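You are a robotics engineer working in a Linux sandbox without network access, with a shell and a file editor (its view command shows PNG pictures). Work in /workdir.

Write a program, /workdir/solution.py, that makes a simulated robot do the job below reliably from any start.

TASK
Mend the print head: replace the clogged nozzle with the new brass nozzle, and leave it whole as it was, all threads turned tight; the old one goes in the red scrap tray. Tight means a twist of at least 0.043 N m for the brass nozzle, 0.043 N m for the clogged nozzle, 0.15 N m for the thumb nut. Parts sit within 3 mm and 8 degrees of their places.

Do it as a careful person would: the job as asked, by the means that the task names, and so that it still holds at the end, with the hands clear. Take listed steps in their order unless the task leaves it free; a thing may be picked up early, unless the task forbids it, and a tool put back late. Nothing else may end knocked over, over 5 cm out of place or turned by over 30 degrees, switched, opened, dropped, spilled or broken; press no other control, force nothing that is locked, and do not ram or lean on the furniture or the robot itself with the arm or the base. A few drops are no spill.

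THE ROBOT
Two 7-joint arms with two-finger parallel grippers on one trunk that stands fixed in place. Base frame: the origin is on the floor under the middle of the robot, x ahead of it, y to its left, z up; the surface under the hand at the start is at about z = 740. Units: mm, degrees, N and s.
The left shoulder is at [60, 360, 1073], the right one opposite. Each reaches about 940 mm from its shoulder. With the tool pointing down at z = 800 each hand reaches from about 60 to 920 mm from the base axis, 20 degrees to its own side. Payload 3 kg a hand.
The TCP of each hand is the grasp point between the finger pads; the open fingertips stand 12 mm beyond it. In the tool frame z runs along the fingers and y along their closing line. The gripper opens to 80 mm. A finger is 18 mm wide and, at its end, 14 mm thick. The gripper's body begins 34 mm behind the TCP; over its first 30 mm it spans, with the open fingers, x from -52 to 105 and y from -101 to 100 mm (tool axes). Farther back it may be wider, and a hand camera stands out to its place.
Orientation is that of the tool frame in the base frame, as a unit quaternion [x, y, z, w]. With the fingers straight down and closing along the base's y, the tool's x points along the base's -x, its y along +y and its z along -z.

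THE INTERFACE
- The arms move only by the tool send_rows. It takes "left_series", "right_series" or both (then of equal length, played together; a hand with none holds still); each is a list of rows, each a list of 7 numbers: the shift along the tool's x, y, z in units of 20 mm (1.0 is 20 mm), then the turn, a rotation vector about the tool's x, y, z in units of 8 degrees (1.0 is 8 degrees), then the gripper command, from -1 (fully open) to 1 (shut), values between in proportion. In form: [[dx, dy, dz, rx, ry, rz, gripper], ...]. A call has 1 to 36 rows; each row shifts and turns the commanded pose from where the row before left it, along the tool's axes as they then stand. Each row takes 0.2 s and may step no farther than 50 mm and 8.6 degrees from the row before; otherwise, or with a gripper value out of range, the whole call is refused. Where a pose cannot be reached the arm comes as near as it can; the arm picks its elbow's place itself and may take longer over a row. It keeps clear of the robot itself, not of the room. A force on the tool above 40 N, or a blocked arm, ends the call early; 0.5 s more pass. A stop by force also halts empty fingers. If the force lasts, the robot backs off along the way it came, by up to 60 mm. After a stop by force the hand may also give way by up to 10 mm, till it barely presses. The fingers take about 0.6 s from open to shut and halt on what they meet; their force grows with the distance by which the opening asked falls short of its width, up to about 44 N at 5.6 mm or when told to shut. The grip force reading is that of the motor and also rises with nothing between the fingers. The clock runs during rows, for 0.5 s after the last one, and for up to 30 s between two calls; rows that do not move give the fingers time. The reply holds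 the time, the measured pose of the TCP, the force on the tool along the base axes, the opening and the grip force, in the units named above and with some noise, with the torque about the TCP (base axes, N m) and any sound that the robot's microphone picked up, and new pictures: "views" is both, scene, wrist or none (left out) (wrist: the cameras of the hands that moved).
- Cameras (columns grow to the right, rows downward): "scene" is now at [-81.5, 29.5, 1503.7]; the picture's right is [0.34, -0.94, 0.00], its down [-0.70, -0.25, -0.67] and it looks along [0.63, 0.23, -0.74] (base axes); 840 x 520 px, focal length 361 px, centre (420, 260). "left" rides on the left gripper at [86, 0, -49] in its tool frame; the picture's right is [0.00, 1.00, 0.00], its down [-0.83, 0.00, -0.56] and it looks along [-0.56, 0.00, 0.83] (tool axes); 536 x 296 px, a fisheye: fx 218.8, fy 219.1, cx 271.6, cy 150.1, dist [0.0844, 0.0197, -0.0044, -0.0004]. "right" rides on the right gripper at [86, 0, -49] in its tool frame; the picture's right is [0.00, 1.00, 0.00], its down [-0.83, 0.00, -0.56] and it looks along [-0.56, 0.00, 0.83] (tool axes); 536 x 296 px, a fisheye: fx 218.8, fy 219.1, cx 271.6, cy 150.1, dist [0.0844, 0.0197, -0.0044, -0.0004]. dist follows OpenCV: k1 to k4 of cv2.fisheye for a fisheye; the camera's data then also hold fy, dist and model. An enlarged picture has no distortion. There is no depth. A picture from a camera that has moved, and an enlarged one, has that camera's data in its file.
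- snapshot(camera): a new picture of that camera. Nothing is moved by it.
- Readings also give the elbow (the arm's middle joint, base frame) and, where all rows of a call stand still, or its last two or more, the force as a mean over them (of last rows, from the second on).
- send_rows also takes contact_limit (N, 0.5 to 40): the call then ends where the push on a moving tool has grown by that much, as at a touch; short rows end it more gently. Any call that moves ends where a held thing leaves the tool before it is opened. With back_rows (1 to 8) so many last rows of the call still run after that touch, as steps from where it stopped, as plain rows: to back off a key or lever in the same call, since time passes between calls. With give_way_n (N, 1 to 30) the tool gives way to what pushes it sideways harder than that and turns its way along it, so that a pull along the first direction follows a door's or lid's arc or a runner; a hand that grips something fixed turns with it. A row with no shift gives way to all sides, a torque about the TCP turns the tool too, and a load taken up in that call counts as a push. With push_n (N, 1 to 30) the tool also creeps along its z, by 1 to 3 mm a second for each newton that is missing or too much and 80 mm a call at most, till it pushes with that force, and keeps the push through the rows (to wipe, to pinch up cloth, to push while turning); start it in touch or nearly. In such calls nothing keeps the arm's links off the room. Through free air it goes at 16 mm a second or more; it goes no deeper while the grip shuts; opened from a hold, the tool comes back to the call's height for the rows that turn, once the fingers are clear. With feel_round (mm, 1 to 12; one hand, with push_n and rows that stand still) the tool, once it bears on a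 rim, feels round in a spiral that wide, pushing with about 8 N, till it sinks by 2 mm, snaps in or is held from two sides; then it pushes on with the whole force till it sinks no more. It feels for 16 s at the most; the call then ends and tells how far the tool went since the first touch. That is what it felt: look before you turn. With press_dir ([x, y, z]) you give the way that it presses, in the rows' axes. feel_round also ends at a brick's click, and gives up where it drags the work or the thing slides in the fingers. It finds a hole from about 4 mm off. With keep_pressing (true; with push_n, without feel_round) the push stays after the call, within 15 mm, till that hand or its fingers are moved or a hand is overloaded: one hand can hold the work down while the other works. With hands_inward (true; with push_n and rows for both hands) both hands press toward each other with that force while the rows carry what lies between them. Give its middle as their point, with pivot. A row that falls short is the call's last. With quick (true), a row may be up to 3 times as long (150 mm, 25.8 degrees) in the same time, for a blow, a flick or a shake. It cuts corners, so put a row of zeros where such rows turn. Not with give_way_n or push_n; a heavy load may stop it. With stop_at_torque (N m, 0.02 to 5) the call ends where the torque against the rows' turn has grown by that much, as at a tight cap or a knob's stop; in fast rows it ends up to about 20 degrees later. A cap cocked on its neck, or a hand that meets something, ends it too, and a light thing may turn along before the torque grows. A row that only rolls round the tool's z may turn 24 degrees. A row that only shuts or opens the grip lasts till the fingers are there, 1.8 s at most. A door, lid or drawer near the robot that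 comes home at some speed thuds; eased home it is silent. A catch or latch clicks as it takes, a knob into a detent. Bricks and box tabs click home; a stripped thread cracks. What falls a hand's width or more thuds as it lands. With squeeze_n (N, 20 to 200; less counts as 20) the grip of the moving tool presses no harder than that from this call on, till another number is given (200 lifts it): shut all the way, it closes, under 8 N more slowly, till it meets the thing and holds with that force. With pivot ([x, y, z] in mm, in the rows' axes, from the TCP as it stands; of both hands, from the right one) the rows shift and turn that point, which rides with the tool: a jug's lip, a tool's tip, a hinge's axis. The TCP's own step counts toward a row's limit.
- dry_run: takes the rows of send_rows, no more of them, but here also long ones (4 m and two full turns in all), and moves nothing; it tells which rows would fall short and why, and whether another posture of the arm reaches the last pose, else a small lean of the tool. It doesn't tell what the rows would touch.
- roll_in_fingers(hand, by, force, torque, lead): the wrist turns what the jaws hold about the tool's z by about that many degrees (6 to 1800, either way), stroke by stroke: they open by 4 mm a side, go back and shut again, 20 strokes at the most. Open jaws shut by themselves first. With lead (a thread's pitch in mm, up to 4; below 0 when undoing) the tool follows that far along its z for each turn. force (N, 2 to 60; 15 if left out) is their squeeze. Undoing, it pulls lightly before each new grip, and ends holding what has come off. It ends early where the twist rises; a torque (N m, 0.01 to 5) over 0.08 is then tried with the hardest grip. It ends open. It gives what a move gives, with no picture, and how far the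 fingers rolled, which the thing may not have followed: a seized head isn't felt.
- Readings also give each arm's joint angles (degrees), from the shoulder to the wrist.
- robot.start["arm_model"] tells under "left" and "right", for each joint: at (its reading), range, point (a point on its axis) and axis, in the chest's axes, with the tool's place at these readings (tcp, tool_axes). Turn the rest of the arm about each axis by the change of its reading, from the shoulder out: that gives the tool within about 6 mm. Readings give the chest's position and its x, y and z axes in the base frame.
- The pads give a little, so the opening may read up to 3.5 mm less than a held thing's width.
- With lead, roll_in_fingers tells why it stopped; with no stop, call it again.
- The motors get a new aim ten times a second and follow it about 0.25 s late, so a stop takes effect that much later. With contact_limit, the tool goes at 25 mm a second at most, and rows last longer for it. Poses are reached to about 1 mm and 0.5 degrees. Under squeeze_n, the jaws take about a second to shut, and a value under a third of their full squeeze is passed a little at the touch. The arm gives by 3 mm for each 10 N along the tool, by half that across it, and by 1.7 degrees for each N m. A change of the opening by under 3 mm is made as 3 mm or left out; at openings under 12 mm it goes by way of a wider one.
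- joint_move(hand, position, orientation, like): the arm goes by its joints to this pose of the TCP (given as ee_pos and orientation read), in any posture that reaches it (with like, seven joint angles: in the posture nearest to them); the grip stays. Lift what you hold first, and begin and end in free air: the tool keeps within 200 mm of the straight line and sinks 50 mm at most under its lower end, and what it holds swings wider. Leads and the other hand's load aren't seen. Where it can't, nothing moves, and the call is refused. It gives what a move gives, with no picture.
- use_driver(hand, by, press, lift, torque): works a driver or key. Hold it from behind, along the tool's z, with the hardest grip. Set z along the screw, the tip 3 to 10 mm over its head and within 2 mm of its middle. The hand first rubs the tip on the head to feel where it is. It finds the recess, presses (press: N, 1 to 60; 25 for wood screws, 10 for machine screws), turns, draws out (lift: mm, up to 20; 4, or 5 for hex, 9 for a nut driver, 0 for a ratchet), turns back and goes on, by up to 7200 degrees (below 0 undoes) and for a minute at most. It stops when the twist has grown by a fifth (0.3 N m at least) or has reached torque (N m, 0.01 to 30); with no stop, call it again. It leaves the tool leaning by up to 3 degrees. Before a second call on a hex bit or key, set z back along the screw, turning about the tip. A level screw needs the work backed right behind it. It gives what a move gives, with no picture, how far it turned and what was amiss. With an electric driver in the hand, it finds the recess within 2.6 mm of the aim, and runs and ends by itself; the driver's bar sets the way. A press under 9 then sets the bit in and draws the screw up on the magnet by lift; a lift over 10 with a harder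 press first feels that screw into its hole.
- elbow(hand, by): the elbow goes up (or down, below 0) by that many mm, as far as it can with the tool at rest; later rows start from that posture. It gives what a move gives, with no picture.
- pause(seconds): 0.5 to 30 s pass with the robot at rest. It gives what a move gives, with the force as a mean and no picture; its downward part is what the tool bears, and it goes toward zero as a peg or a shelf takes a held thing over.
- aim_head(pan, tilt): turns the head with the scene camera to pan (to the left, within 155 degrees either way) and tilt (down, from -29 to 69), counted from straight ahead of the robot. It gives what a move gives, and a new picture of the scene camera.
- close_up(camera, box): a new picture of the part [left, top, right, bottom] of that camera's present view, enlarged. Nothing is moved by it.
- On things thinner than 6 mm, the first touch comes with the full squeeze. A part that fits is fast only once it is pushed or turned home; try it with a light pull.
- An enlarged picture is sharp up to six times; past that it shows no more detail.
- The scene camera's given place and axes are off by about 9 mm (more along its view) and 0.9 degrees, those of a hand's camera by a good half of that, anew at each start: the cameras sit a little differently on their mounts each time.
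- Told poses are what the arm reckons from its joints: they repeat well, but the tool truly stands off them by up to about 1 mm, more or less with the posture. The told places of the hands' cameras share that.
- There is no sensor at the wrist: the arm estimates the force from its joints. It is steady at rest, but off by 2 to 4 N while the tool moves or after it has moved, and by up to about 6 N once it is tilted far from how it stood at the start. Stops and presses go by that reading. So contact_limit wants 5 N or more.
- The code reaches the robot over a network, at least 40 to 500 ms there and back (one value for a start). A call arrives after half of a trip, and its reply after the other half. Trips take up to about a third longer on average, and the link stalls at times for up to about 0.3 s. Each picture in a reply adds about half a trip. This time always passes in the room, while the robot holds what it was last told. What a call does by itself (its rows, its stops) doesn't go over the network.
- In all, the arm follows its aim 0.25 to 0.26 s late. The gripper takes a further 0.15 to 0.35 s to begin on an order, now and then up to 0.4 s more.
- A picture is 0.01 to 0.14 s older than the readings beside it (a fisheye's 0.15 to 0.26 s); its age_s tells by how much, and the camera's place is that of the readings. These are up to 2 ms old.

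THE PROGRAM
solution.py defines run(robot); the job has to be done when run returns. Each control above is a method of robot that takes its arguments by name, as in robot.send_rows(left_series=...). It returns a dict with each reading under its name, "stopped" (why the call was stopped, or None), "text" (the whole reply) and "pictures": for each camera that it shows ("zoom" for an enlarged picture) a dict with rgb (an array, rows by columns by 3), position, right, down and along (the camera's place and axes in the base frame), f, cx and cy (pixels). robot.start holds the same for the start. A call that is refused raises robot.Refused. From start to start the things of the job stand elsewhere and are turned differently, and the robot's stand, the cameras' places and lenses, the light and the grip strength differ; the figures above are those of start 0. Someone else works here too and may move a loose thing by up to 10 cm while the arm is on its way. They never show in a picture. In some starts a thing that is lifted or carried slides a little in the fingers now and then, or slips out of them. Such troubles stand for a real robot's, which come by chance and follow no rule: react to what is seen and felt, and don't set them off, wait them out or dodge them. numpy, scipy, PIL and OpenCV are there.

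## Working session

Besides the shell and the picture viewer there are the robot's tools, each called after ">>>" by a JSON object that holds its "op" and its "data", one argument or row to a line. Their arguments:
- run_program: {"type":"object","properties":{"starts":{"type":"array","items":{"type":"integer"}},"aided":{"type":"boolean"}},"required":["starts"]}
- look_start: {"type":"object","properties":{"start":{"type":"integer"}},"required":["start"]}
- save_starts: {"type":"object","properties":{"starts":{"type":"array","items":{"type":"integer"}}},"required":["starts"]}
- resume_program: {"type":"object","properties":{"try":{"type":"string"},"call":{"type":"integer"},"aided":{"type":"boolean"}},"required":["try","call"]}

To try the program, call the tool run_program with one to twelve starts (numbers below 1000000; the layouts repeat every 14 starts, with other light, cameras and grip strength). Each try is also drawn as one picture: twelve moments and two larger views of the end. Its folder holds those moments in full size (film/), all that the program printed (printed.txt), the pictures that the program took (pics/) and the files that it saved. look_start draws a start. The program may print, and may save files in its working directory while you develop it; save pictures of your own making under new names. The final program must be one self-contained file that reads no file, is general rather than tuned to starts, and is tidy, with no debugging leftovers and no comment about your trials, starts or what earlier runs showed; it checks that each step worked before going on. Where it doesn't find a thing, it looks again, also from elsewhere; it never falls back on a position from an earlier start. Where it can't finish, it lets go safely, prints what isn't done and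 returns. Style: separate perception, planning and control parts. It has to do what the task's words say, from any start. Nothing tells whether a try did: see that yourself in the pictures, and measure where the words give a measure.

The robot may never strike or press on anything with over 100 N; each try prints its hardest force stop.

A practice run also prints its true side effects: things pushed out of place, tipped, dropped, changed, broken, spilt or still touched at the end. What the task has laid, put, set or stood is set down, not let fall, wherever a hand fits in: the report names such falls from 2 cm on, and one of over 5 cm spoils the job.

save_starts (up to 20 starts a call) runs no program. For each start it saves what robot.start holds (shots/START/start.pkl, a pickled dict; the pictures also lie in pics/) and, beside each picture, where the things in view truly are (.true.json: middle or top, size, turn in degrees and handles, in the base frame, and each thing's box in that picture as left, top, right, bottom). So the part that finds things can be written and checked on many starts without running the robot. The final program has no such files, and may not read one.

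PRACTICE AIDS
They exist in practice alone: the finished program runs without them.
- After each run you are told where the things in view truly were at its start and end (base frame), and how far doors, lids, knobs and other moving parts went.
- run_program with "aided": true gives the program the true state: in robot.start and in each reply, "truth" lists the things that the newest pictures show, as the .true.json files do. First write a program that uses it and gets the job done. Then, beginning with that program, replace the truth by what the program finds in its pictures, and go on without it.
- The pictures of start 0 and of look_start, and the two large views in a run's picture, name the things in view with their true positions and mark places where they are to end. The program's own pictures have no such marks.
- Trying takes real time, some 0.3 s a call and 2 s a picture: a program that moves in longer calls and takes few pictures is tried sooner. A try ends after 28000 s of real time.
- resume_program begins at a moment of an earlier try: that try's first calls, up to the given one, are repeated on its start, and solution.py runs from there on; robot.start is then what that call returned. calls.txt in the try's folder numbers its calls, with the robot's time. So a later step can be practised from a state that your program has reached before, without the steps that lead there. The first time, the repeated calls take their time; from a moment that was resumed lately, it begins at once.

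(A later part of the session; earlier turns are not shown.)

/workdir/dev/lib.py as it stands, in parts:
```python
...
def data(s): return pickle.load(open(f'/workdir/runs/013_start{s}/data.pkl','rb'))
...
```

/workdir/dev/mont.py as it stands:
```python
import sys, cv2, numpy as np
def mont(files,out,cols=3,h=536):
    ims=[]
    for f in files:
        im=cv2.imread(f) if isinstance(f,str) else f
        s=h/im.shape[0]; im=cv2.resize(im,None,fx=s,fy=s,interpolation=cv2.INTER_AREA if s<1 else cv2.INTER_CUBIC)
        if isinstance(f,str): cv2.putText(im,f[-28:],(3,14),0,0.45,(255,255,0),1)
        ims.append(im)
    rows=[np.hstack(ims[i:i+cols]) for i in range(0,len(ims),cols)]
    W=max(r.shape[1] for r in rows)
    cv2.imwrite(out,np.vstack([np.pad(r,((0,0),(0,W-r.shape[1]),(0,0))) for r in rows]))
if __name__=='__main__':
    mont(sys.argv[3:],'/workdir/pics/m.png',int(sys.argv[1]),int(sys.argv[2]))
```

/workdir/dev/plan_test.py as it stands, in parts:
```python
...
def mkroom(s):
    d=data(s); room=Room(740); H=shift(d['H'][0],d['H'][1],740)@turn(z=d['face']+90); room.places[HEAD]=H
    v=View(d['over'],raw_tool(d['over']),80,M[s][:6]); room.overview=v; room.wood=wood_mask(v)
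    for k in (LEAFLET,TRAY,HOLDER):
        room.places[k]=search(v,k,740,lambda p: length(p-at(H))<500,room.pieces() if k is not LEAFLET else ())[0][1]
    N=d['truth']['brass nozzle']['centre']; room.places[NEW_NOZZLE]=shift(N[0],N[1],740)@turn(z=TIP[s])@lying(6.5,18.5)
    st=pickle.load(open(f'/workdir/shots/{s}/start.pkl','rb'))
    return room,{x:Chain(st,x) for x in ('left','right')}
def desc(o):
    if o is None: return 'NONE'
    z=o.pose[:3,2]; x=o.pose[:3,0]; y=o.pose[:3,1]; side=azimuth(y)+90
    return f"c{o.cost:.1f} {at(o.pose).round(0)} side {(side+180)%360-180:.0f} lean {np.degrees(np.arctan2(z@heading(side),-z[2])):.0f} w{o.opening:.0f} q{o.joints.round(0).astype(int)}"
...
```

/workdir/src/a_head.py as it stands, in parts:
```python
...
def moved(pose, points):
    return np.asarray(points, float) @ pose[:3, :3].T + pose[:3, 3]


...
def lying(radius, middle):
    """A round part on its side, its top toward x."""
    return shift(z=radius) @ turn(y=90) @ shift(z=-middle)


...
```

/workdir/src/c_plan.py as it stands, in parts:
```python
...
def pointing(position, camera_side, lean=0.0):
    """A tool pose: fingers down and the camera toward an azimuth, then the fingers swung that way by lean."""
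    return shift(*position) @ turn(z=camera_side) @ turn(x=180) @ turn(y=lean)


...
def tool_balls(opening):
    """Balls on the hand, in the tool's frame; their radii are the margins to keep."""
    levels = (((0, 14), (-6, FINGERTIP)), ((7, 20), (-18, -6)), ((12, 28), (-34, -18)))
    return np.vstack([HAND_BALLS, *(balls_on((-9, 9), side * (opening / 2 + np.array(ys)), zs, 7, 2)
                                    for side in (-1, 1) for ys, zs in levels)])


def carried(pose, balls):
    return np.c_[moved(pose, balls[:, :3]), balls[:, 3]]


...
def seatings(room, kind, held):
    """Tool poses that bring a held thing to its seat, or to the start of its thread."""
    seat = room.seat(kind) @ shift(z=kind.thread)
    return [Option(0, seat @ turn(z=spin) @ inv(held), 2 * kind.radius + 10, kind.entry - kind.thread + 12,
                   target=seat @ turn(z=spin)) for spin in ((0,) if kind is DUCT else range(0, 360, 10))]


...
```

View /workdir/pics/m.png

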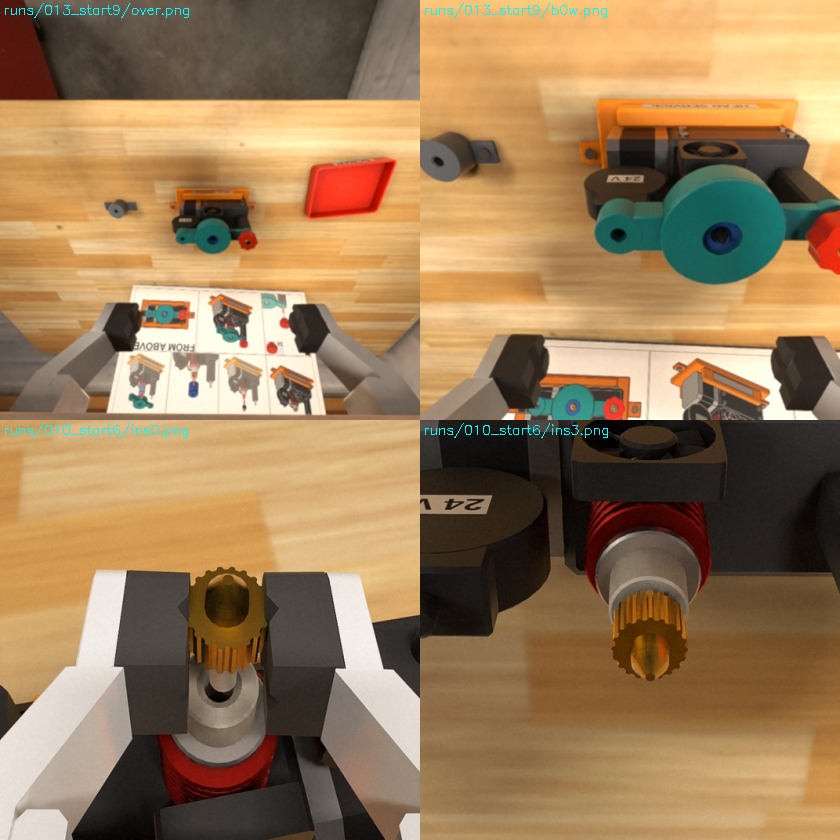

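```bash
cd /workdir && cat > dev/pt2.py <<'E'
__name__='x'
exec(open('/workdir/dev/plan_test.py').read())
def why(room,balls,without=()):
    out=[]
    i=np.argmin(balls[:,2]-balls[:,3]); out.append(('table',round(balls[i,2]-balls[i,3]-740,1),i))
    for kind,pose in room.places.items():
        if kind in without: continue
        for k,(frame,*spans) in enumerate(kind.solids):
            spans=np.array(spans,float); o=np.abs(moved(inv(pose@frame),balls[:,:3])-spans.mean(1))-np.ptp(spans,axis=1)/2
            g=np.linalg.norm(np.maximum(o,0),axis=1)-balls[:,3]; i=g.argmin()
            if g[i]<3: out.append((kind.name,k,round(g[i],1),i))
    return out
room,ch=mkroom(0)
held=inv(pointing((0,0,13.8),0,-10))@lying(6.5,24.5); print(held)
for o in seatings(room,NEW_NOZZLE,held)[::3]:
    b=tool_balls(o.opening); w=why(room,carried(o.pose,b)); o.joints=np.zeros(7); print(desc(o),[(x[:-1],b[x[-1]].round(0).tolist()) for x in w])
E
python dev/pt2.py
```

```text
[[  0.17  -0.     0.98 -22.86]
 [ -0.    -1.     0.    -0.  ]
 [  0.98  -0.    -0.17  11.44]
 [  0.     0.     0.     1.  ]]
c0.0 [680.  93. 848.] side 90 lean 80 w23 q[0 0 0 0 0 0 0] [(('table', np.float64(59.0)), [-53.0, -18.0, -50.0, 6.0]), (('print head', 6, np.float64(2.5)), [-9.0, -12.0, 6.0, 2.0]), (('print head', 7, np.float64(-6.0)), [-22.0, -4.0, -34.0, 6.0]), (('print head', 8, np.float64(-4.6)), [-13.0, -4.0, -34.0, 6.0])]
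c0.0 [684.  94. 848.] side 120 lean 80 w23 q[0 0 0 0 0 0 0] [(('table', np.float64(59.0)), [-53.0, -18.0, -50.0, 6.0]), (('print head', 6, np.float64(-0.0)), [-9.0, -12.0, 6.0, 2.0]), (('print head', 7, np.float64(-6.0)), [-22.0, -31.0, -34.0, 6.0]), (('print head', 8, np.float64(-2.7)), [-13.0, -22.0, -34.0, 6.0]), (('leaflet', 0, np.float64(-40.9)), [25.0, 25.0, -250.0, 58.0])]
c0.0 [686.  96. 848.] side 150 lean 80 w23 q[0 0 0 0 0 0 0] [(('table', np.float64(59.0)), [-53.0, -18.0, -50.0, 6.0]), (('print head', 6, np.float64(-0.0)), [-9.0, 12.0, 6.0, 2.0]), (('print head', 7, np.float64(-0.4)), [-9.0, -21.0, 6.0, 2.0]), (('print head', 8, np.float64(-0.6)), [-9.0, -32.0, -12.0, 2.0]), (('leaflet', 0, np.float64(-58.0)), [0.0, 0.0, -170.0, 58.0])]
c0.0 [687. 100. 848.] side -180 lean 80 w23 q[0 0 0 0 0 0 0] [(('table', np.float64(59.0)), [-53.0, -18.0, -50.0, 6.0]), (('print head', 6, np.float64(2.5)), [-9.0, -12.0, 6.0, 2.0]), (('print head', 7, np.float64(-2.0)), [-9.0, -26.0, 12.0, 2.0]), (('leaflet', 0, np.float64(-58.0)), [0.0, 0.0, -170.0, 58.0])]
c0.0 [686. 104. 848.] side -150 lean 80 w23 q[0 0 0 0 0 0 0] [(('table', np.float64(59.0)), [-53.0, -18.0, -50.0, 6.0]), (('print head', 6, np.float64(-0.0)), [-9.0, -12.0, 6.0, 2.0]), (('print head', 7, np.float64(-0.5)), [-9.0, -21.0, 12.0, 2.0]), (('print head', 9, np.float64(2.4)), [-9.0, 32.0, -12.0, 2.0]), (('print head', 10, np.float64(-2.0)), [-3.0, 40.0, -18.0, 2.0]), (('leaflet', 0, np.float64(-58.0)), [0.0, 0.0, -170.0, 58.0])]
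c0.0 [684. 106. 848.] side -120 lean 80 w23 q[0 0 0 0 0 0 0] [(('table', np.float64(59.0)), [-53.0, -18.0, -50.0, 6.0]), (('print head', 6, np.float64(-0.0)), [-9.0, 12.0, 6.0, 2.0]), (('print head', 9, np.float64(-6.0)), [-22.0, 22.0, -34.0, 6.0]), (('print head', 10, np.float64(-6.0)), [-13.0, 22.0, -34.0, 6.0]), (('leaflet', 0, np.float64(-45.1)), [25.0, -25.0, -250.0, 58.0])]
c0.0 [680. 107. 848.] side -90 lean 80 w23 q[0 0 0 0 0 0 0] [(('table', np.float64(59.0)), [-53.0, -18.0, -50.0, 6.0]), (('print head', 6, np.float64(2.5)), [-9.0, -12.0, 6.0, 2.0]), (('print head', 9, np.float64(-6.0)), [-22.0, -4.0, -34.0, 6.0]), (('print head', 10, np.float64(-3.6)), [-13.0, -4.0, -34.0, 6.0])]
c0.0 [676. 106. 848.] side -60 lean 80 w23 q[0 0 0 0 0 0 0] [(('table', np.float64(59.0)), [-53.0, -18.0, -50.0, 6.0]), (('print head', 6, np.float64(-0.0)), [-9.0, -12.0, 6.0, 2.0]), (('print head', 9, np.float64(-6.0)), [-22.0, -31.0, -34.0, 6.0]), (('print head', 10, np.float64(-6.0)), [-13.0, -22.0, -34.0, 6.0])]
c0.0 [674. 104. 848.] side -30 lean 80 w23 q[0 0 0 0 0 0 0] [(('table', np.float64(59.0)), [-53.0, -18.0, -50.0, 6.0]), (('print head', 6, np.float64(-0.0)), [-9.0, 12.0, 6.0, 2.0]), (('print head', 7, np.float64(-0.5)), [-9.0, 21.0, 12.0, 2.0]), (('print head', 9, np.float64(2.4)), [-9.0, -32.0, -12.0, 2.0]), (('print head', 10, np.float64(-2.0)), [-3.0, -40.0, -18.0, 2.0])]
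c0.0 [673. 100. 848.] side -0 lean 80 w23 q[0 0 0 0 0 0 0] [(('table', np.float64(59.0)), [-53.0, -18.0, -50.0, 6.0]), (('print head', 6, np.float64(2.5)), [-9.0, -12.0, 6.0, 2.0]), (('print head', 7, np.float64(-2.0)), [-9.0, 26.0, 12.0, 2.0])]
c0.0 [674.  96. 848.] side 30 lean 80 w23 q[0 0 0 0 0 0 0] [(('table', np.float64(59.0)), [-53.0, -18.0, -50.0, 6.0]), (('print head', 6, np.float64(-0.0)), [-9.0, -12.0, 6.0, 2.0]), (('print head', 7, np.float64(-0.4)), [-9.0, 21.0, 6.0, 2.0]), (('print head', 8, np.float64(-0.6)), [-9.0, 32.0, -12.0, 2.0])]
c0.0 [676.  94. 848.] side 60 lean 80 w23 q[0 0 0 0 0 0 0] [(('table', np.float64(59.0)), [-53.0, -18.0, -50.0, 6.0]), (('print head', 6, np.float64(-0.0)), [-9.0, 12.0, 6.0, 2.0]), (('print head', 7, np.float64(-6.0)), [-22.0, 22.0, -34.0, 6.0]), (('print head', 8, np.float64(-2.7)), [-13.0, 22.0, -34.0, 6.0])]
```

```bash
cd /workdir && ls runs/00[4-7]_start6/*.png runs/012_start6/*.png | tr '\n' ' '; python dev/mont.py 4 330 runs/011_start6/a[1-9].png runs/012_start6/[a-e]*.png; cat runs/011_start6/printed.txt | cut -c1-260 | grep -v '^go\|^jm' | head -50; sed -n '/^def run/,$p' runs/012_start6/solution.py
```

```text
runs/004_start6/film.png runs/004_start6/nut0.png runs/004_start6/nut1.png runs/004_start6/side2.png runs/004_start6/side5.png runs/004_start6/side5b.png runs/005_start6/duct_grip.png runs/005_start6/duct_up.png runs/005_start6/film.png runs/005_start6/nut_down.png runs/005_start6/nut_off.png runs/005_start6/nut_up.png runs/005_start6/stud.png runs/006_start6/film.png runs/006_start6/noz0.png runs/006_start6/noz1.png runs/006_start6/noz2.png runs/006_start6/noz3.png runs/006_start6/side_noz.png runs/006_start6/side_sock.png runs/006_start6/sock0.png runs/006_start6/sock90.png runs/006_start6/sock_grip.png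 runs/006_start6/sock_table.png runs/006_start6/sock_up.png runs/007_start6/film.png runs/007_start6/noz1.png runs/007_start6/noz2.png runs/007_start6/noz3.png runs/012_start6/a5.png runs/012_start6/a6.png runs/012_start6/a7.png runs/012_start6/a8.png runs/012_start6/a9.png runs/012_start6/film.png grip 24 23.5 0.1 [679.8  -0.3 920.6] [0.9, -0.4, 0.3] 494.9
roll {'by': 1800, 'force': 15, 'lead': 0.8, 'torque': 0.06}
   | time: 560.4 | ee_pos: [680.1, 0.9, 857.0] | orientation: [0.718, 0.696, 0.001, -0.005] | contact_force: [2.0, -1.2, 1.4] | wrist_torque: [0.13, 0.21, -0.05] | gripper_width: 20.9 | grip_force: 0.2 | stops so far: 1, the hardest at 40 N | fingers rolled: 9
   T brass nozzle [680.0, 0.0, 840.0] yaw -62.0 tilt 0 [821.0, 858.0]
roll {'by': 1800, 'force': 15, 'lead': 0.8, 'torque': 0.06}
   | time: 606.9 | ee_pos: [679.9, 0.2, 856.6] | orientation: [-0.092, 0.996, 0.008, -0.003] | contact_force: [1.4, -1.7, 1.6] | wrist_torque: [0.14, 0.24, -0.04] | gripper_width: 19.7 | grip_force: 0.1 | stops so far: 1, the hardest at 40 N | fingers rolled: 
   T brass nozzle [680.0, 0.0, 839.0] yaw -180.0 tilt 0 [820.0, 857.0]
time: 606.9
left_ee_pos: [500.0, 399.4, 1100.4]
left_orientation: [0.001, 1.0, 0.0, 0.0]
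left_contact_force: [1.2, 1.0, -1.7]
left_mean force: [1.16, 1.01, -1.68]
left_wrist_torque: [-0.17, 0.1, -0.19]
left_gripper_width: 80.0
left_grip_force: 0.1
left_joint angles: [0.2, -19.7, -4.9, 135.1, -1.9, 64.5, -3.7]
left_elbow: [31.2, 367.1, 1398.1]
right_ee_pos: [679.9, 0.2, 856.6]
right_orientation: [-0.092, 0.996, 0.008, -0.003]
right_contact_force: [1.4, -1.7, 1.6]
right_mean force: [1.44, -1.65, 1.57]
right_wrist_torque: [0.14, 0.24, -0.04]
right_gripper_width: 19.7
right_grip_force: 0.1
right_joint angles: [27.1, 44.2, 3.7, 85.1, -2.1, 50.8, 20.4]
right_elbow: [305.9, -228.0, 1242.0]
chest position: [-0.0, -0.0, 1073.1]
chest axes: [[1.0, 0.0, 0.0], [0.0, 1.0, 0.0], [0.0, 0.0, 1.0]]
head pan, tilt: [2.1, 44.2]
stops so far: 1, the hardest at 40 N
fingers rolled: 480.0
strokes: 5
stopped: the twist at the wrist rose to the torque asked for
'the twist at the wrist rose to the torque asked for'
roll {'by': 90, 'force': 15, 'lead': 0.8, 'torque': 0.07}
   | time: 620.3 | ee_pos: [679.9, 0.5, 856.8] | orientation: [0.074, 0.997, 0.005, -0.005] | contact_force: [1.2, -0.9, 0.3] | wrist_torque: [0.15, 0.18, 0.01] | gripper_width: 19.7 | grip_force: 0.1 | stops so far: 1, the hardest at 40 N | fingers rolled: 16
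   T brass nozzle [680.0, 0.0, 839.0] yaw 180.0 tilt 0 [820.0, 857.0]
grip 40 39.7 0.1 [559.2  59.  900.2] [2.0, -1.3, 2.0] 625.4
grip 0 15.4 16.8 [559.   58.7 760.9] [2.0, -0.6, 0.0] 630.8
   T silicone sock [680.0, 0.0, 873.0] yaw -101.0 tilt 0 [861.0, 885.0]
   | time: 639.1 | ee_pos: [680.1, 0.3, 850.4] | orientation: [0.707, -0.707, 0.0, -0.001] | contact_force: [1.6, -0.5, 2.8] | wrist_torque: [0.1, 0.14, -0.08] | gripper_width: 21.8 | grip_force: 22.6 | stops so far: 1, the hardest at 40 N | stopped in row 18 
   T silicone sock [680.0, 0.0, 841.0] yaw -101.0 tilt 0 [829.0, 853.0]
grip 40 39.7 0.0 [680.2   0.2 850.4] [1.5, -0.4, 2.6] 640.6
   T silicone sock [680.0, 0.0, 841.0] yaw -101.0 tilt 0 [829.0, 853.0]
grip 70 69.6 0.1 [680.1   0.2 900.2] [1.4, 0.4, 0.5] 642.9
grip 0 49.3 16.9 [ 539.9 -130.3  755.9] [1.0, -0.7, 1.9] 650.0
   T fan duct [679.0, 3.0, 866.0] yaw -90.0 tilt 0 [858.0, 874.0]
   | time: 658.2 | ee_pos: [680.3, -0.8, 854.4] | orientation: [-0.707, 0.707, 0.0, 0.001] | contact_force: [0.3, -1.3, 1.8] | wrist_torque: [0.16, 0.0, 0.03] | gripper_width: 49.3 | grip_force: 17.3 | stops so far: 1, the hardest at 40 N | stopped in row 13 (
   T fan duct [680.0, 3.0, 847.0] yaw -90.0 tilt 0 [838.0, 855.0]
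grip 70 70.5 0.0 [680.4   0.2 854.7] [0.3, -1.4, 0.7] 660.5
def run(robot):
    a=Arm(robot,'right')
    for n in (5,8,12,16,20): press(a,n)
    a.tr('sock')
    a.grip(40); a.go([680,0,900]); a.tr('sock'); a.grip(70)
    a.go([540,-130,900]); a.go([540,-130,780]); a.go([540,-130,756],step=5,contact_limit=8); a.grip(0,squeeze_n=200)
    a.go([540,-130,900]); a.go([680,0,900]); a.go([680,0,874]); a.shot('a5',k=2.5); a.tr('duct')
    a.go([680,0,848],step=2,contact_limit=6); a.tr('duct'); a.shot('a6',k=2.5)
    for n in (5,8,12,16,20,25): press(a,n)
    a.tr('duct')
    a.grip(70); a.go([680,0,900]); a.tr('duct'); a.grip(40)
    a.go([560,-21,900],down(0)); a.go([560,-21,790]); a.go([560,-21,762.5],step=5,contact_limit=8); a.grip(0,squeeze_n=20)
    a.go([560,-21,900]); jm(a,[680,48,900],down(200),j7=-150); a.go([680,48,882]); a.shot('a7',k=4); a.tr('nut')
    a.go([680,48,862],step=1,contact_limit=5); a.tr('nut'); a.shot('a8',k=4)
    for i in range(5):
        r=a.roll(by=1800,force=20,lead=0.8,torque=0.2); a.tr('nut')
        if r['stopped']: break
    a.shot('a9',k=4)
    r=a.roll(by=90,force=20,lead=0.8,torque=0.25); a.tr('nut')
    a.go(a.p+[0,0,50])
```

View /workdir/pics/m.png

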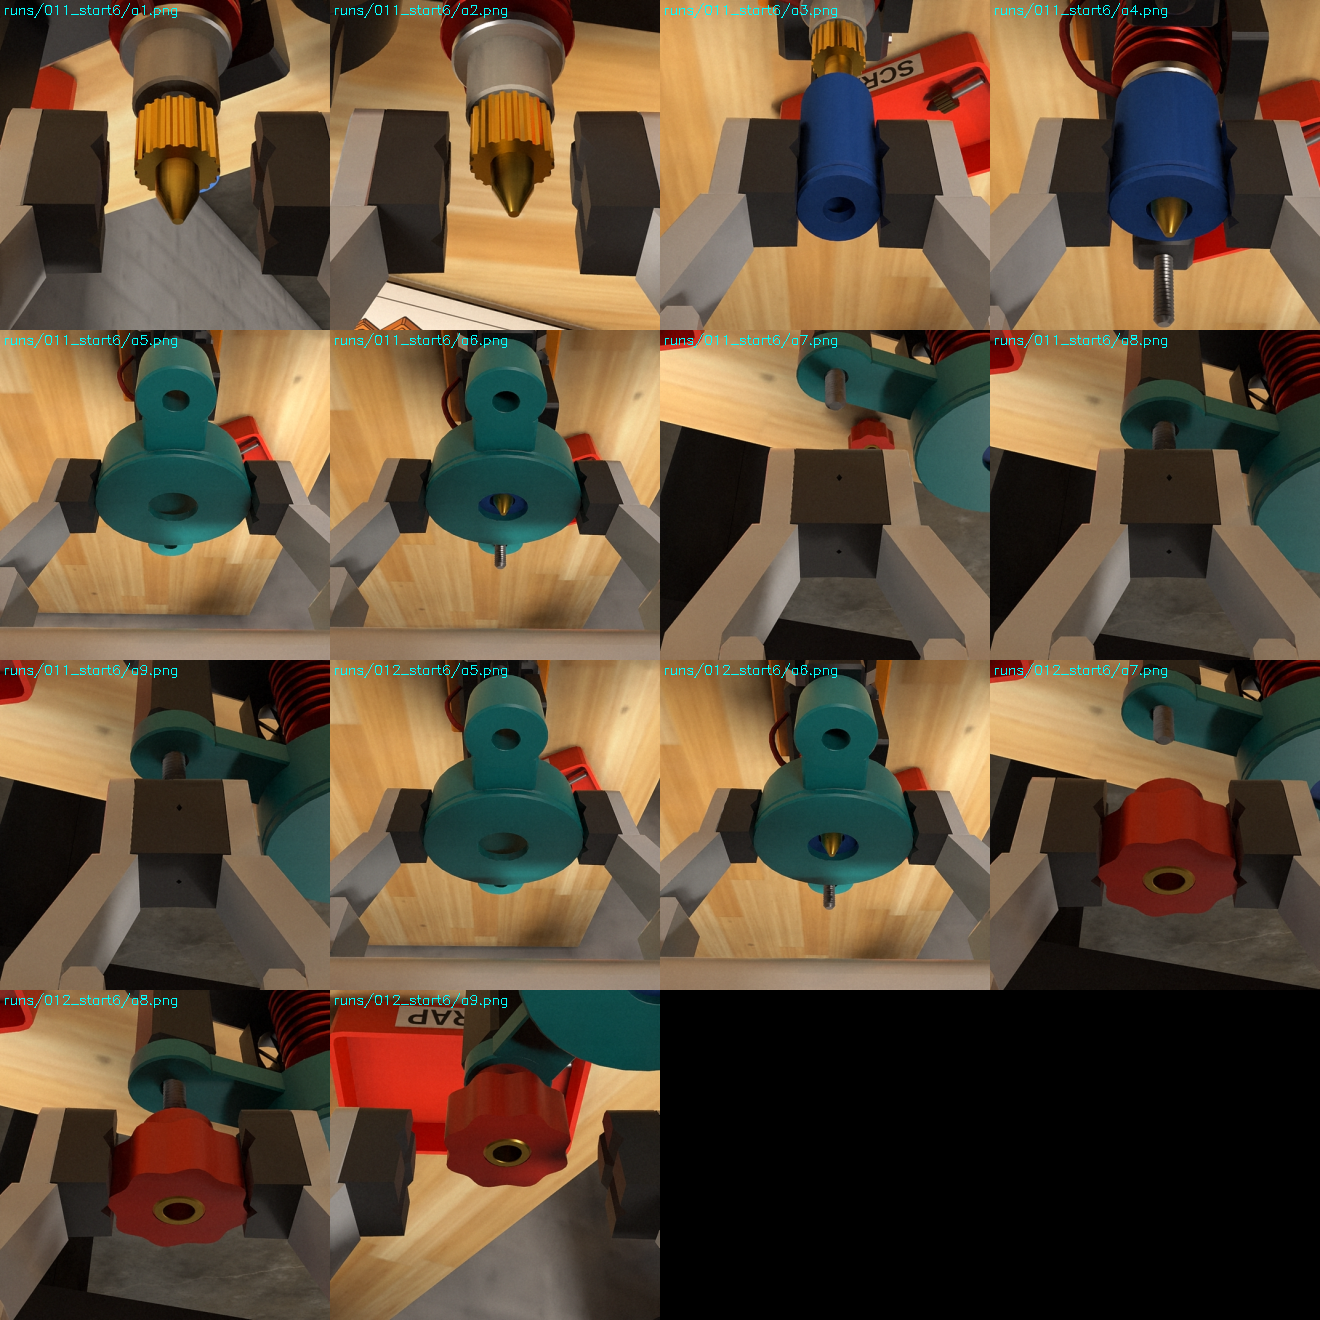

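```bash
cd /workdir && for r in 004 005 006 007 012; do echo == $r; grep -v '^left\|^right\|^chest\|^head\|^time' runs/${r}_start6/printed.txt | sed 's/orientation: \[[^]]*\] | //; s/stops so far[^|]*| //; s/wrist_torque: \[[^]]*\] | //' | grep -B1 -A2 '^roll\|^press\|HEARD\|snap' | cut -c1-330 | head -44; done; grep -h 'stopped in row' runs/01[01]_start6/printed.txt | head -1; grep -n 'stopped' runs/010_start6/calls.txt | cut -c1-600 | head -3
```

```text
== 004
== 005
roll {'by': -1800, 'force': 20, 'lead': -0.8}
   | time: 168.8 | ee_pos: [680.4, 48.6, 870.2] | contact_force: [1.7, -0.7, 0.5] | gripper_width: 38.6 | grip_force: 0.0 | fingers rolled: -720.0 | strokes: 5
   T thumb nut [680.0, 48.0, 856.0] yaw 46.0 tilt 0 [847.0, 864.0]
roll {'by': -1800, 'force': 20, 'lead': -0.8}
   | time: 228.4 | ee_pos: [679.6, 47.6, 876.6] | contact_force: [0.6, -1.0, -1.2] | gripper_width: 24.6 | grip_force: 16.5 | fingers rolled: -720.0 | strokes: 5 | stopped: it has come off its thread and is still held
   T thumb nut [680.0, 47.0, 863.0] yaw 47.0 tilt 1 [854.0, 872.0]
== 006
go [680.   0. 852.] -> [680.9   0.8 852.4] err [0.9 0.8 0.4] [0.34 0.11 0.  ] F [1.1, -0.8, 1.5] w 24.1 j7 34.8 t 319.6 None
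roll {'by': -1800, 'force': 20, 'lead': -0.8}
   | time: 332.7 | ee_pos: [680.8, 1.4, 853.4] | contact_force: [1.4, 0.0, -0.2] | gripper_width: 11.9 | grip_force: 44.7 | stopped: the force on the tool passed its limit at 40 N (the readings are from after the stop); the commanded pose is now the measured one | fingers rolled: -43.0 | strokes: 2
   T clogged nozzle [680.0, 0.0, 839.0] yaw -90.0 tilt 0 [820.0, 857.0]
== 007
go [680.   0. 855.] -> [679.3   0.1 854.8] err [-0.7  0.1 -0.2] [ 0.34  0.11 -0.11] F [1.1, -0.5, 1.8] w 23.8 j7 34.7 t 321.3 None
roll {'by': -1800, 'force': 20, 'lead': -0.8}
   | time: 387.0 | ee_pos: [680.2, 0.2, 858.0] | contact_force: [1.5, 0.5, -0.3] | gripper_width: 20.9 | grip_force: 0.1 | fingers rolled: -960.0 | strokes: 6
   T clogged nozzle [680.0, 0.0, 840.0] yaw 137.0 tilt 0 [822.0, 859.0]
roll {'by': -1800, 'force': 20, 'lead': -0.8}
   | time: 430.2 | ee_pos: [679.7, 0.9, 864.4] | contact_force: [0.6, -0.5, -1.3] | gripper_width: 11.9 | grip_force: 18.6 | fingers rolled: -540.0 | strokes: 4 | stopped: it has come off its thread and is still held
   T clogged nozzle [680.0, 0.0, 847.0] yaw -41.0 tilt 0 [828.0, 865.0]
== 012
press 5 [680.6   0.5 851.7] [1.0, -0.2, 5.0] [0.94, -0.17, 4.78] None None 21.5 642.1
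press 8 [680.7   0.7 851.6] [-0.4, -0.9, 8.3] [-0.29, -0.88, 7.9] None None 21.5 643.9
press 12 [680.6   0.7 851.6] [0.8, 0.2, 10.9] [-0.16, -0.9, 11.12] None None 21.5 645.7
press 16 [680.7   0.8 851.5] [-4.0, -1.7, 17.0] [-2.47, -1.57, 15.7] None None 21.5 647.4
press 20 [680.2   0.4 850.3] [-6.8, -5.4, 21.2] [-4.23, -3.26, 19.55] snap None 21.5 649.2
   T silicone sock [680.0, 0.0, 840.0] yaw -102.0 tilt 0 [828.0, 852.0]
grip 40 39.7 0.0 [680.1   0.4 850.1] [1.5, -0.6, 2.8] 651.0
--
   T fan duct [680.0, 3.0, 846.0] yaw -90.0 tilt 0 [838.0, 855.0]
press 5 [679.7  -0.7 851.1] [3.8, -1.7, 5.7] [3.85, -1.68, 5.23] None None 49.0 670.1
press 8 [679.7  -0.7 851.1] [2.3, -2.7, 9.1] [2.83, -2.35, 7.66] None None 49.0 671.9
press 12 [679.7  -0.7 851.1] [1.4, -3.2, 10.9] [1.38, -3.27, 11.09] None None 49.0 673.7
press 16 [679.8  -0.7 851.1] [-0.7, -4.7, 16.1] [-0.54, -4.5, 15.53] None None 49.0 675.5
press 20 [679.8  -0.6 851.1] [-2.2, -5.5, 19.7] [-2.0, -5.43, 19.06] None None 49.0 677.3
press 25 [679.9  -0.6 851. ] [-4.6, -7.1, 24.9] [-4.44, -7.01, 24.43] None None 49.0 679.0
   T fan duct [680.0, 3.0, 846.0] yaw -90.0 tilt 0 [838.0, 855.0]
grip 70 69.9 0.0 [679.8  -0.6 851. ] [0.8, 0.0, 1.0] 681.2
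--
   T thumb nut [679.0, 47.0, 863.0] yaw 7.0 tilt 0 [854.0, 871.0]
roll {'by': 1800, 'force': 20, 'lead': 0.8, 'torque': 0.2}
   | time: 771.6 | ee_pos: [680.1, 48.3, 867.0] | contact_force: [0.6, -0.1, 0.3] | gripper_width: 58.6 | grip_force: 0.1 | fingers rolled: 1010.0 | strokes: 6
   T thumb nut [680.0, 48.0, 856.0] yaw 77.0 tilt 0 [847.0, 864.0]
roll {'by': 1800, 'force': 20, 'lead': 0.8, 'torque': 0.2}
   | time: 847.5 | ee_pos: [680.2, 48.8, 867.7] | contact_force: [2.5, 0.0, 0.6] | gripper_width: 80.0 | grip_force: 0.0 | fingers rolled: 710.0 | strokes: 6
   T thumb nut [680.0, 48.0, 854.0] yaw 87.0 tilt 0 [846.0, 863.0]
roll {'by': 1800, 'force': 20, 'lead': 0.8, 'torque': 0.2}
   | time: 927.1 | ee_pos: [680.5, 47.9, 868.1] | contact_force: [1.2, -0.9, 0.1] | gripper_width: 38.6 | grip_force: 0.1 | fingers rolled: 750.0 | strokes: 8 | stopped: the twist at the wrist rose to the torque asked for
   T thumb nut [680.0, 48.0, 852.0] yaw 55.0 tilt 0 [844.0, 861.0]
roll {'by': 90, 'force': 20, 'lead': 0.8, 'torque': 0.25}
   | time: 937.7 | ee_pos: [680.1, 48.1, 868.3] | contact_force: [0.0, -1.2, 0.4] | gripper_width: 38.3 | grip_force: 0.0 | fingers rolled: 90.0 | strokes: 2
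   T thumb nut [680.0, 48.0, 852.0] yaw 54.0 tilt 0 [844.0, 861.0]
go [630. 145. 785.] -> [628.2 146.9 810.8] err [-1.8  1.9 25.8] [-1.14  0.03 -0.09] F [0.1, 0.9, 1.6] w 11.9 j7 -69.4 t 450.6 stopped in row 2 (right hand): the force on the tool passed its limit at 40 N (the readings are from after the stop); the commanded pose is now the measured one
```

```bash
cd /workdir && head -c 1500 runs/013_start9/calls.txt; ls runs/013_start9/pics | head -20; cat runs/013_start9/pics/$(ls runs/013_start9/pics | grep 'zoom.json' | head -1); df -h /workdir | tail -1; python - <<'E'
import pickle
st=pickle.load(open('/workdir/shots/0/start.pkl','rb'))
print([k for k in st]); print({k:v for k,v in st['pictures']['left'].items() if k!='rgb'}); print({k:v for k,v in st['pictures']['scene'].items() if k!='rgb'}); print(st['head pan, tilt'])
d=pickle.load(open('/workdir/runs/013_start9/data.pkl','rb'))
for k in ('over','over3','scene2','scene4','fing80'): print(k,d[k]['rgb'].shape,d[k]['f'],d[k]['cx'],d[k]['cy'])
E
cat dev/e10.py | head -50
```

```text
1 1.1 s pause
2 2.3 s pause
3 4.4 s send_rows
4 7.0 s send_rows
5 7.2 s snapshot
6 8.8 s aim_head
7 9.3 s close_up
8 9.9 s close_up
9 13.6 s joint_move
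10 13.7 s snapshot
11 14.0 s snapshot
12 14.3 s close_up
13 14.8 s close_up
14 15.3 s close_up
15 17.2 s send_rows
16 17.4 s close_up
17 19.3 s send_rows
18 22.5 s joint_move
19 22.7 s close_up
20 26.1 s joint_move
21 26.3 s close_up
22 29.8 s joint_move
23 29.9 s close_up
24 37.5 s joint_move
25 37.7 s close_up
26 43.4 s joint_move
27 43.5 s close_up
28 44.0 s close_up
29 47.7 s joint_move
30 47.9 s close_up
31 48.3 s close_up
32 51.5 s joint_move
33 51.7 s close_up
000_left.json
000_left.png
000_right.json
000_right.png
000_scene.json
000_scene.png
006_scene.json
006_scene.png
007_scene.json
007_scene.png
008_zoom.json
008_zoom.png
009_zoom.json
009_zoom.png
011_left.json
011_left.png
012_left.json
012_left.png
014_zoom.json
014_zoom.png
{"position": [-72.1, 3.6, 1510.7], "right": [0.0396, -0.9992, 0.0], "down": [-0.6854, -0.0272, -0.7276], "along": [0.727, 0.0288, -0.686], "f": 686.8, "cx": 429.2, "cy": 270.0, "age_s": 0.092}/dev/vda        252G  2.1G   80G   3% /
['stopped', 'text', 'time', 'left_ee_pos', 'left_orientation', 'left_contact_force', 'left_wrist_torque', 'left_gripper_width', 'left_grip_force', 'left_joint angles', 'left_elbow', 'right_ee_pos', 'right_orientation', 'right_contact_force', 'right_wrist_torque', 'right_gripper_width', 'right_grip_force', 'right_joint angles', 'right_elbow', 'chest position', 'chest axes', 'head pan, tilt', 'pictures', 'arm_model']
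{'position': array([ 344.4,  291.8, 1098.8]), 'right': array([-0.002 ,  1.    , -0.0014]), 'down': array([0.8263, 0.0025, 0.5633]), 'along': array([ 5.633e-01, -1.000e-04, -8.263e-01]), 'f': 218.8, 'cx': 271.6, 'cy': 150.1, 'fy': 219.1, 'dist': array([ 0.0844,  0.0197, -0.0044, -0.0004]), 'model': 'fisheye', 'age_s': 0.233}
{'position': array([ -81.5,   29.5, 1503.7]), 'right': array([ 0.3368, -0.9416,  0.    ]), 'down': array([-0.697 , -0.2493, -0.6723]), 'along': array([ 0.633 ,  0.2264, -0.7403]), 'f': 360.6, 'cx': 420.0, 'cy': 260.0, 'age_s': 0.085}
[19.7, 47.8]
over (536, 536, 3) 249.5 268.2 308.4
over3 (536, 536, 3) 621.0 268.2 273.1
scene2 (520, 840, 3) 686.8 429.2 270.0
scene4 (520, 840, 3) 1201.6 435.7 261.4
fing80 (536, 536, 3) 350.4 267.8 123.9
def T(robot,name):
    return truth(robot.start,name)
def run(robot):
    arms={s:Arm(robot,s) for s in ('left','right')}
    D=np.array(T(robot,'fan duct')['centre']); yw=np.radians(T(robot,'fan duct')['yaw']); u=-np.array([np.cos(yw),np.sin(yw),0]); H=D-3*u; H[2]=855
    face=np.degrees(yw)+90
    for s,a in arms.items():
        a.go([330,330 if s=='left' else -330,1100],down(0))
    out={}
    def keep(n,z): out[n]=z; Image.fromarray(z['rgb']).save(n+'.png')
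    sc=robot.snapshot(camera='scene')['pictures']['scene']; keep('scene0',sc)
    d=H-sc['position']-[0,0,100]
    r=robot.aim_head(pan=float(np.degrees(np.arctan2(d[1],d[0]))),tilt=float(np.degrees(np.arctan2(-d[2],np.hypot(d[0],d[1]))))); sc=r['pictures']['scene']; keep('scene1',sc)
    tr={t['name']:t for t in r['truth']+robot.start['truth'] if 'centre' in t}
    keep('scene2',zoom(robot,'scene',sc,H-[0,0,80],2))
    keep('scene4',zoom(robot,'scene',sc,H-[0,0,100],3.5))
    side='left' if H[1]>-20 else 'right'; a=arms[side]
    def mv(p,yaw):
        R=down(yaw); k=Kin(robot.start,side)
        if solve(k,p,R) is None: print('unreachable',p,yaw); return False
        jm(a,p,R); return True
    f=np.array([np.cos(np.radians(face)),np.sin(np.radians(face)),0])
    mv(H-f*60+[0,0,170],face); keep('over_raw',a.cam()); keep('over',a.shot(None,H-[0,0,60],1.5)); keep('over3',a.shot(None,H,3))
    keep('fing80',a.shot(None,a.p,2)); a.grip(20); keep('fing20',a.shot(None,a.p,3.5)); a.grip(80)
    for i,dy in enumerate((-90,0,90,180)):
        if mv(H+[0,0,55],face+dy): keep(f'duct{i}',a.shot(None,H,2.6)); out[f'duct{i}']['tool']=(a.p,a.R.as_quat())
    for name in ('brass nozzle','red scrap tray'):
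        if name not in tr: print('no',name); continue
        N=np.array(tr[name]['centre'])
        side='left' if np.hypot(N[0]-60,N[1]-360)<np.hypot(N[0]-60,N[1]+360)+(60 if side=='left' else -60) else 'right'
        if arms[side] is not a:
            jm(a,[330,330 if a.side=='left' else -330,1100],down(0)); a=arms[side]
        S=np.array([60,360 if side=='left' else -360,0]); v=N-S; v[2]=0; dist=np.linalg.norm(v); v/=dist
        P=N-v*max(0,dist-770); P[2]=900
        for i,dy in enumerate((0,100) if name[0]=='b' else (0,)):
            if mv(P,face+dy*(1 if side=='right' else -1)):
                keep(f'{name[0]}{i}w',a.shot(None,N,2))
                if name[0]=='b': keep(f'{name[0]}{i}',a.shot(None,N,5))
    out['truth']=tr; out['H']=H; out['face']=face
    pickle.dump(out,open('data.pkl','wb'))
```

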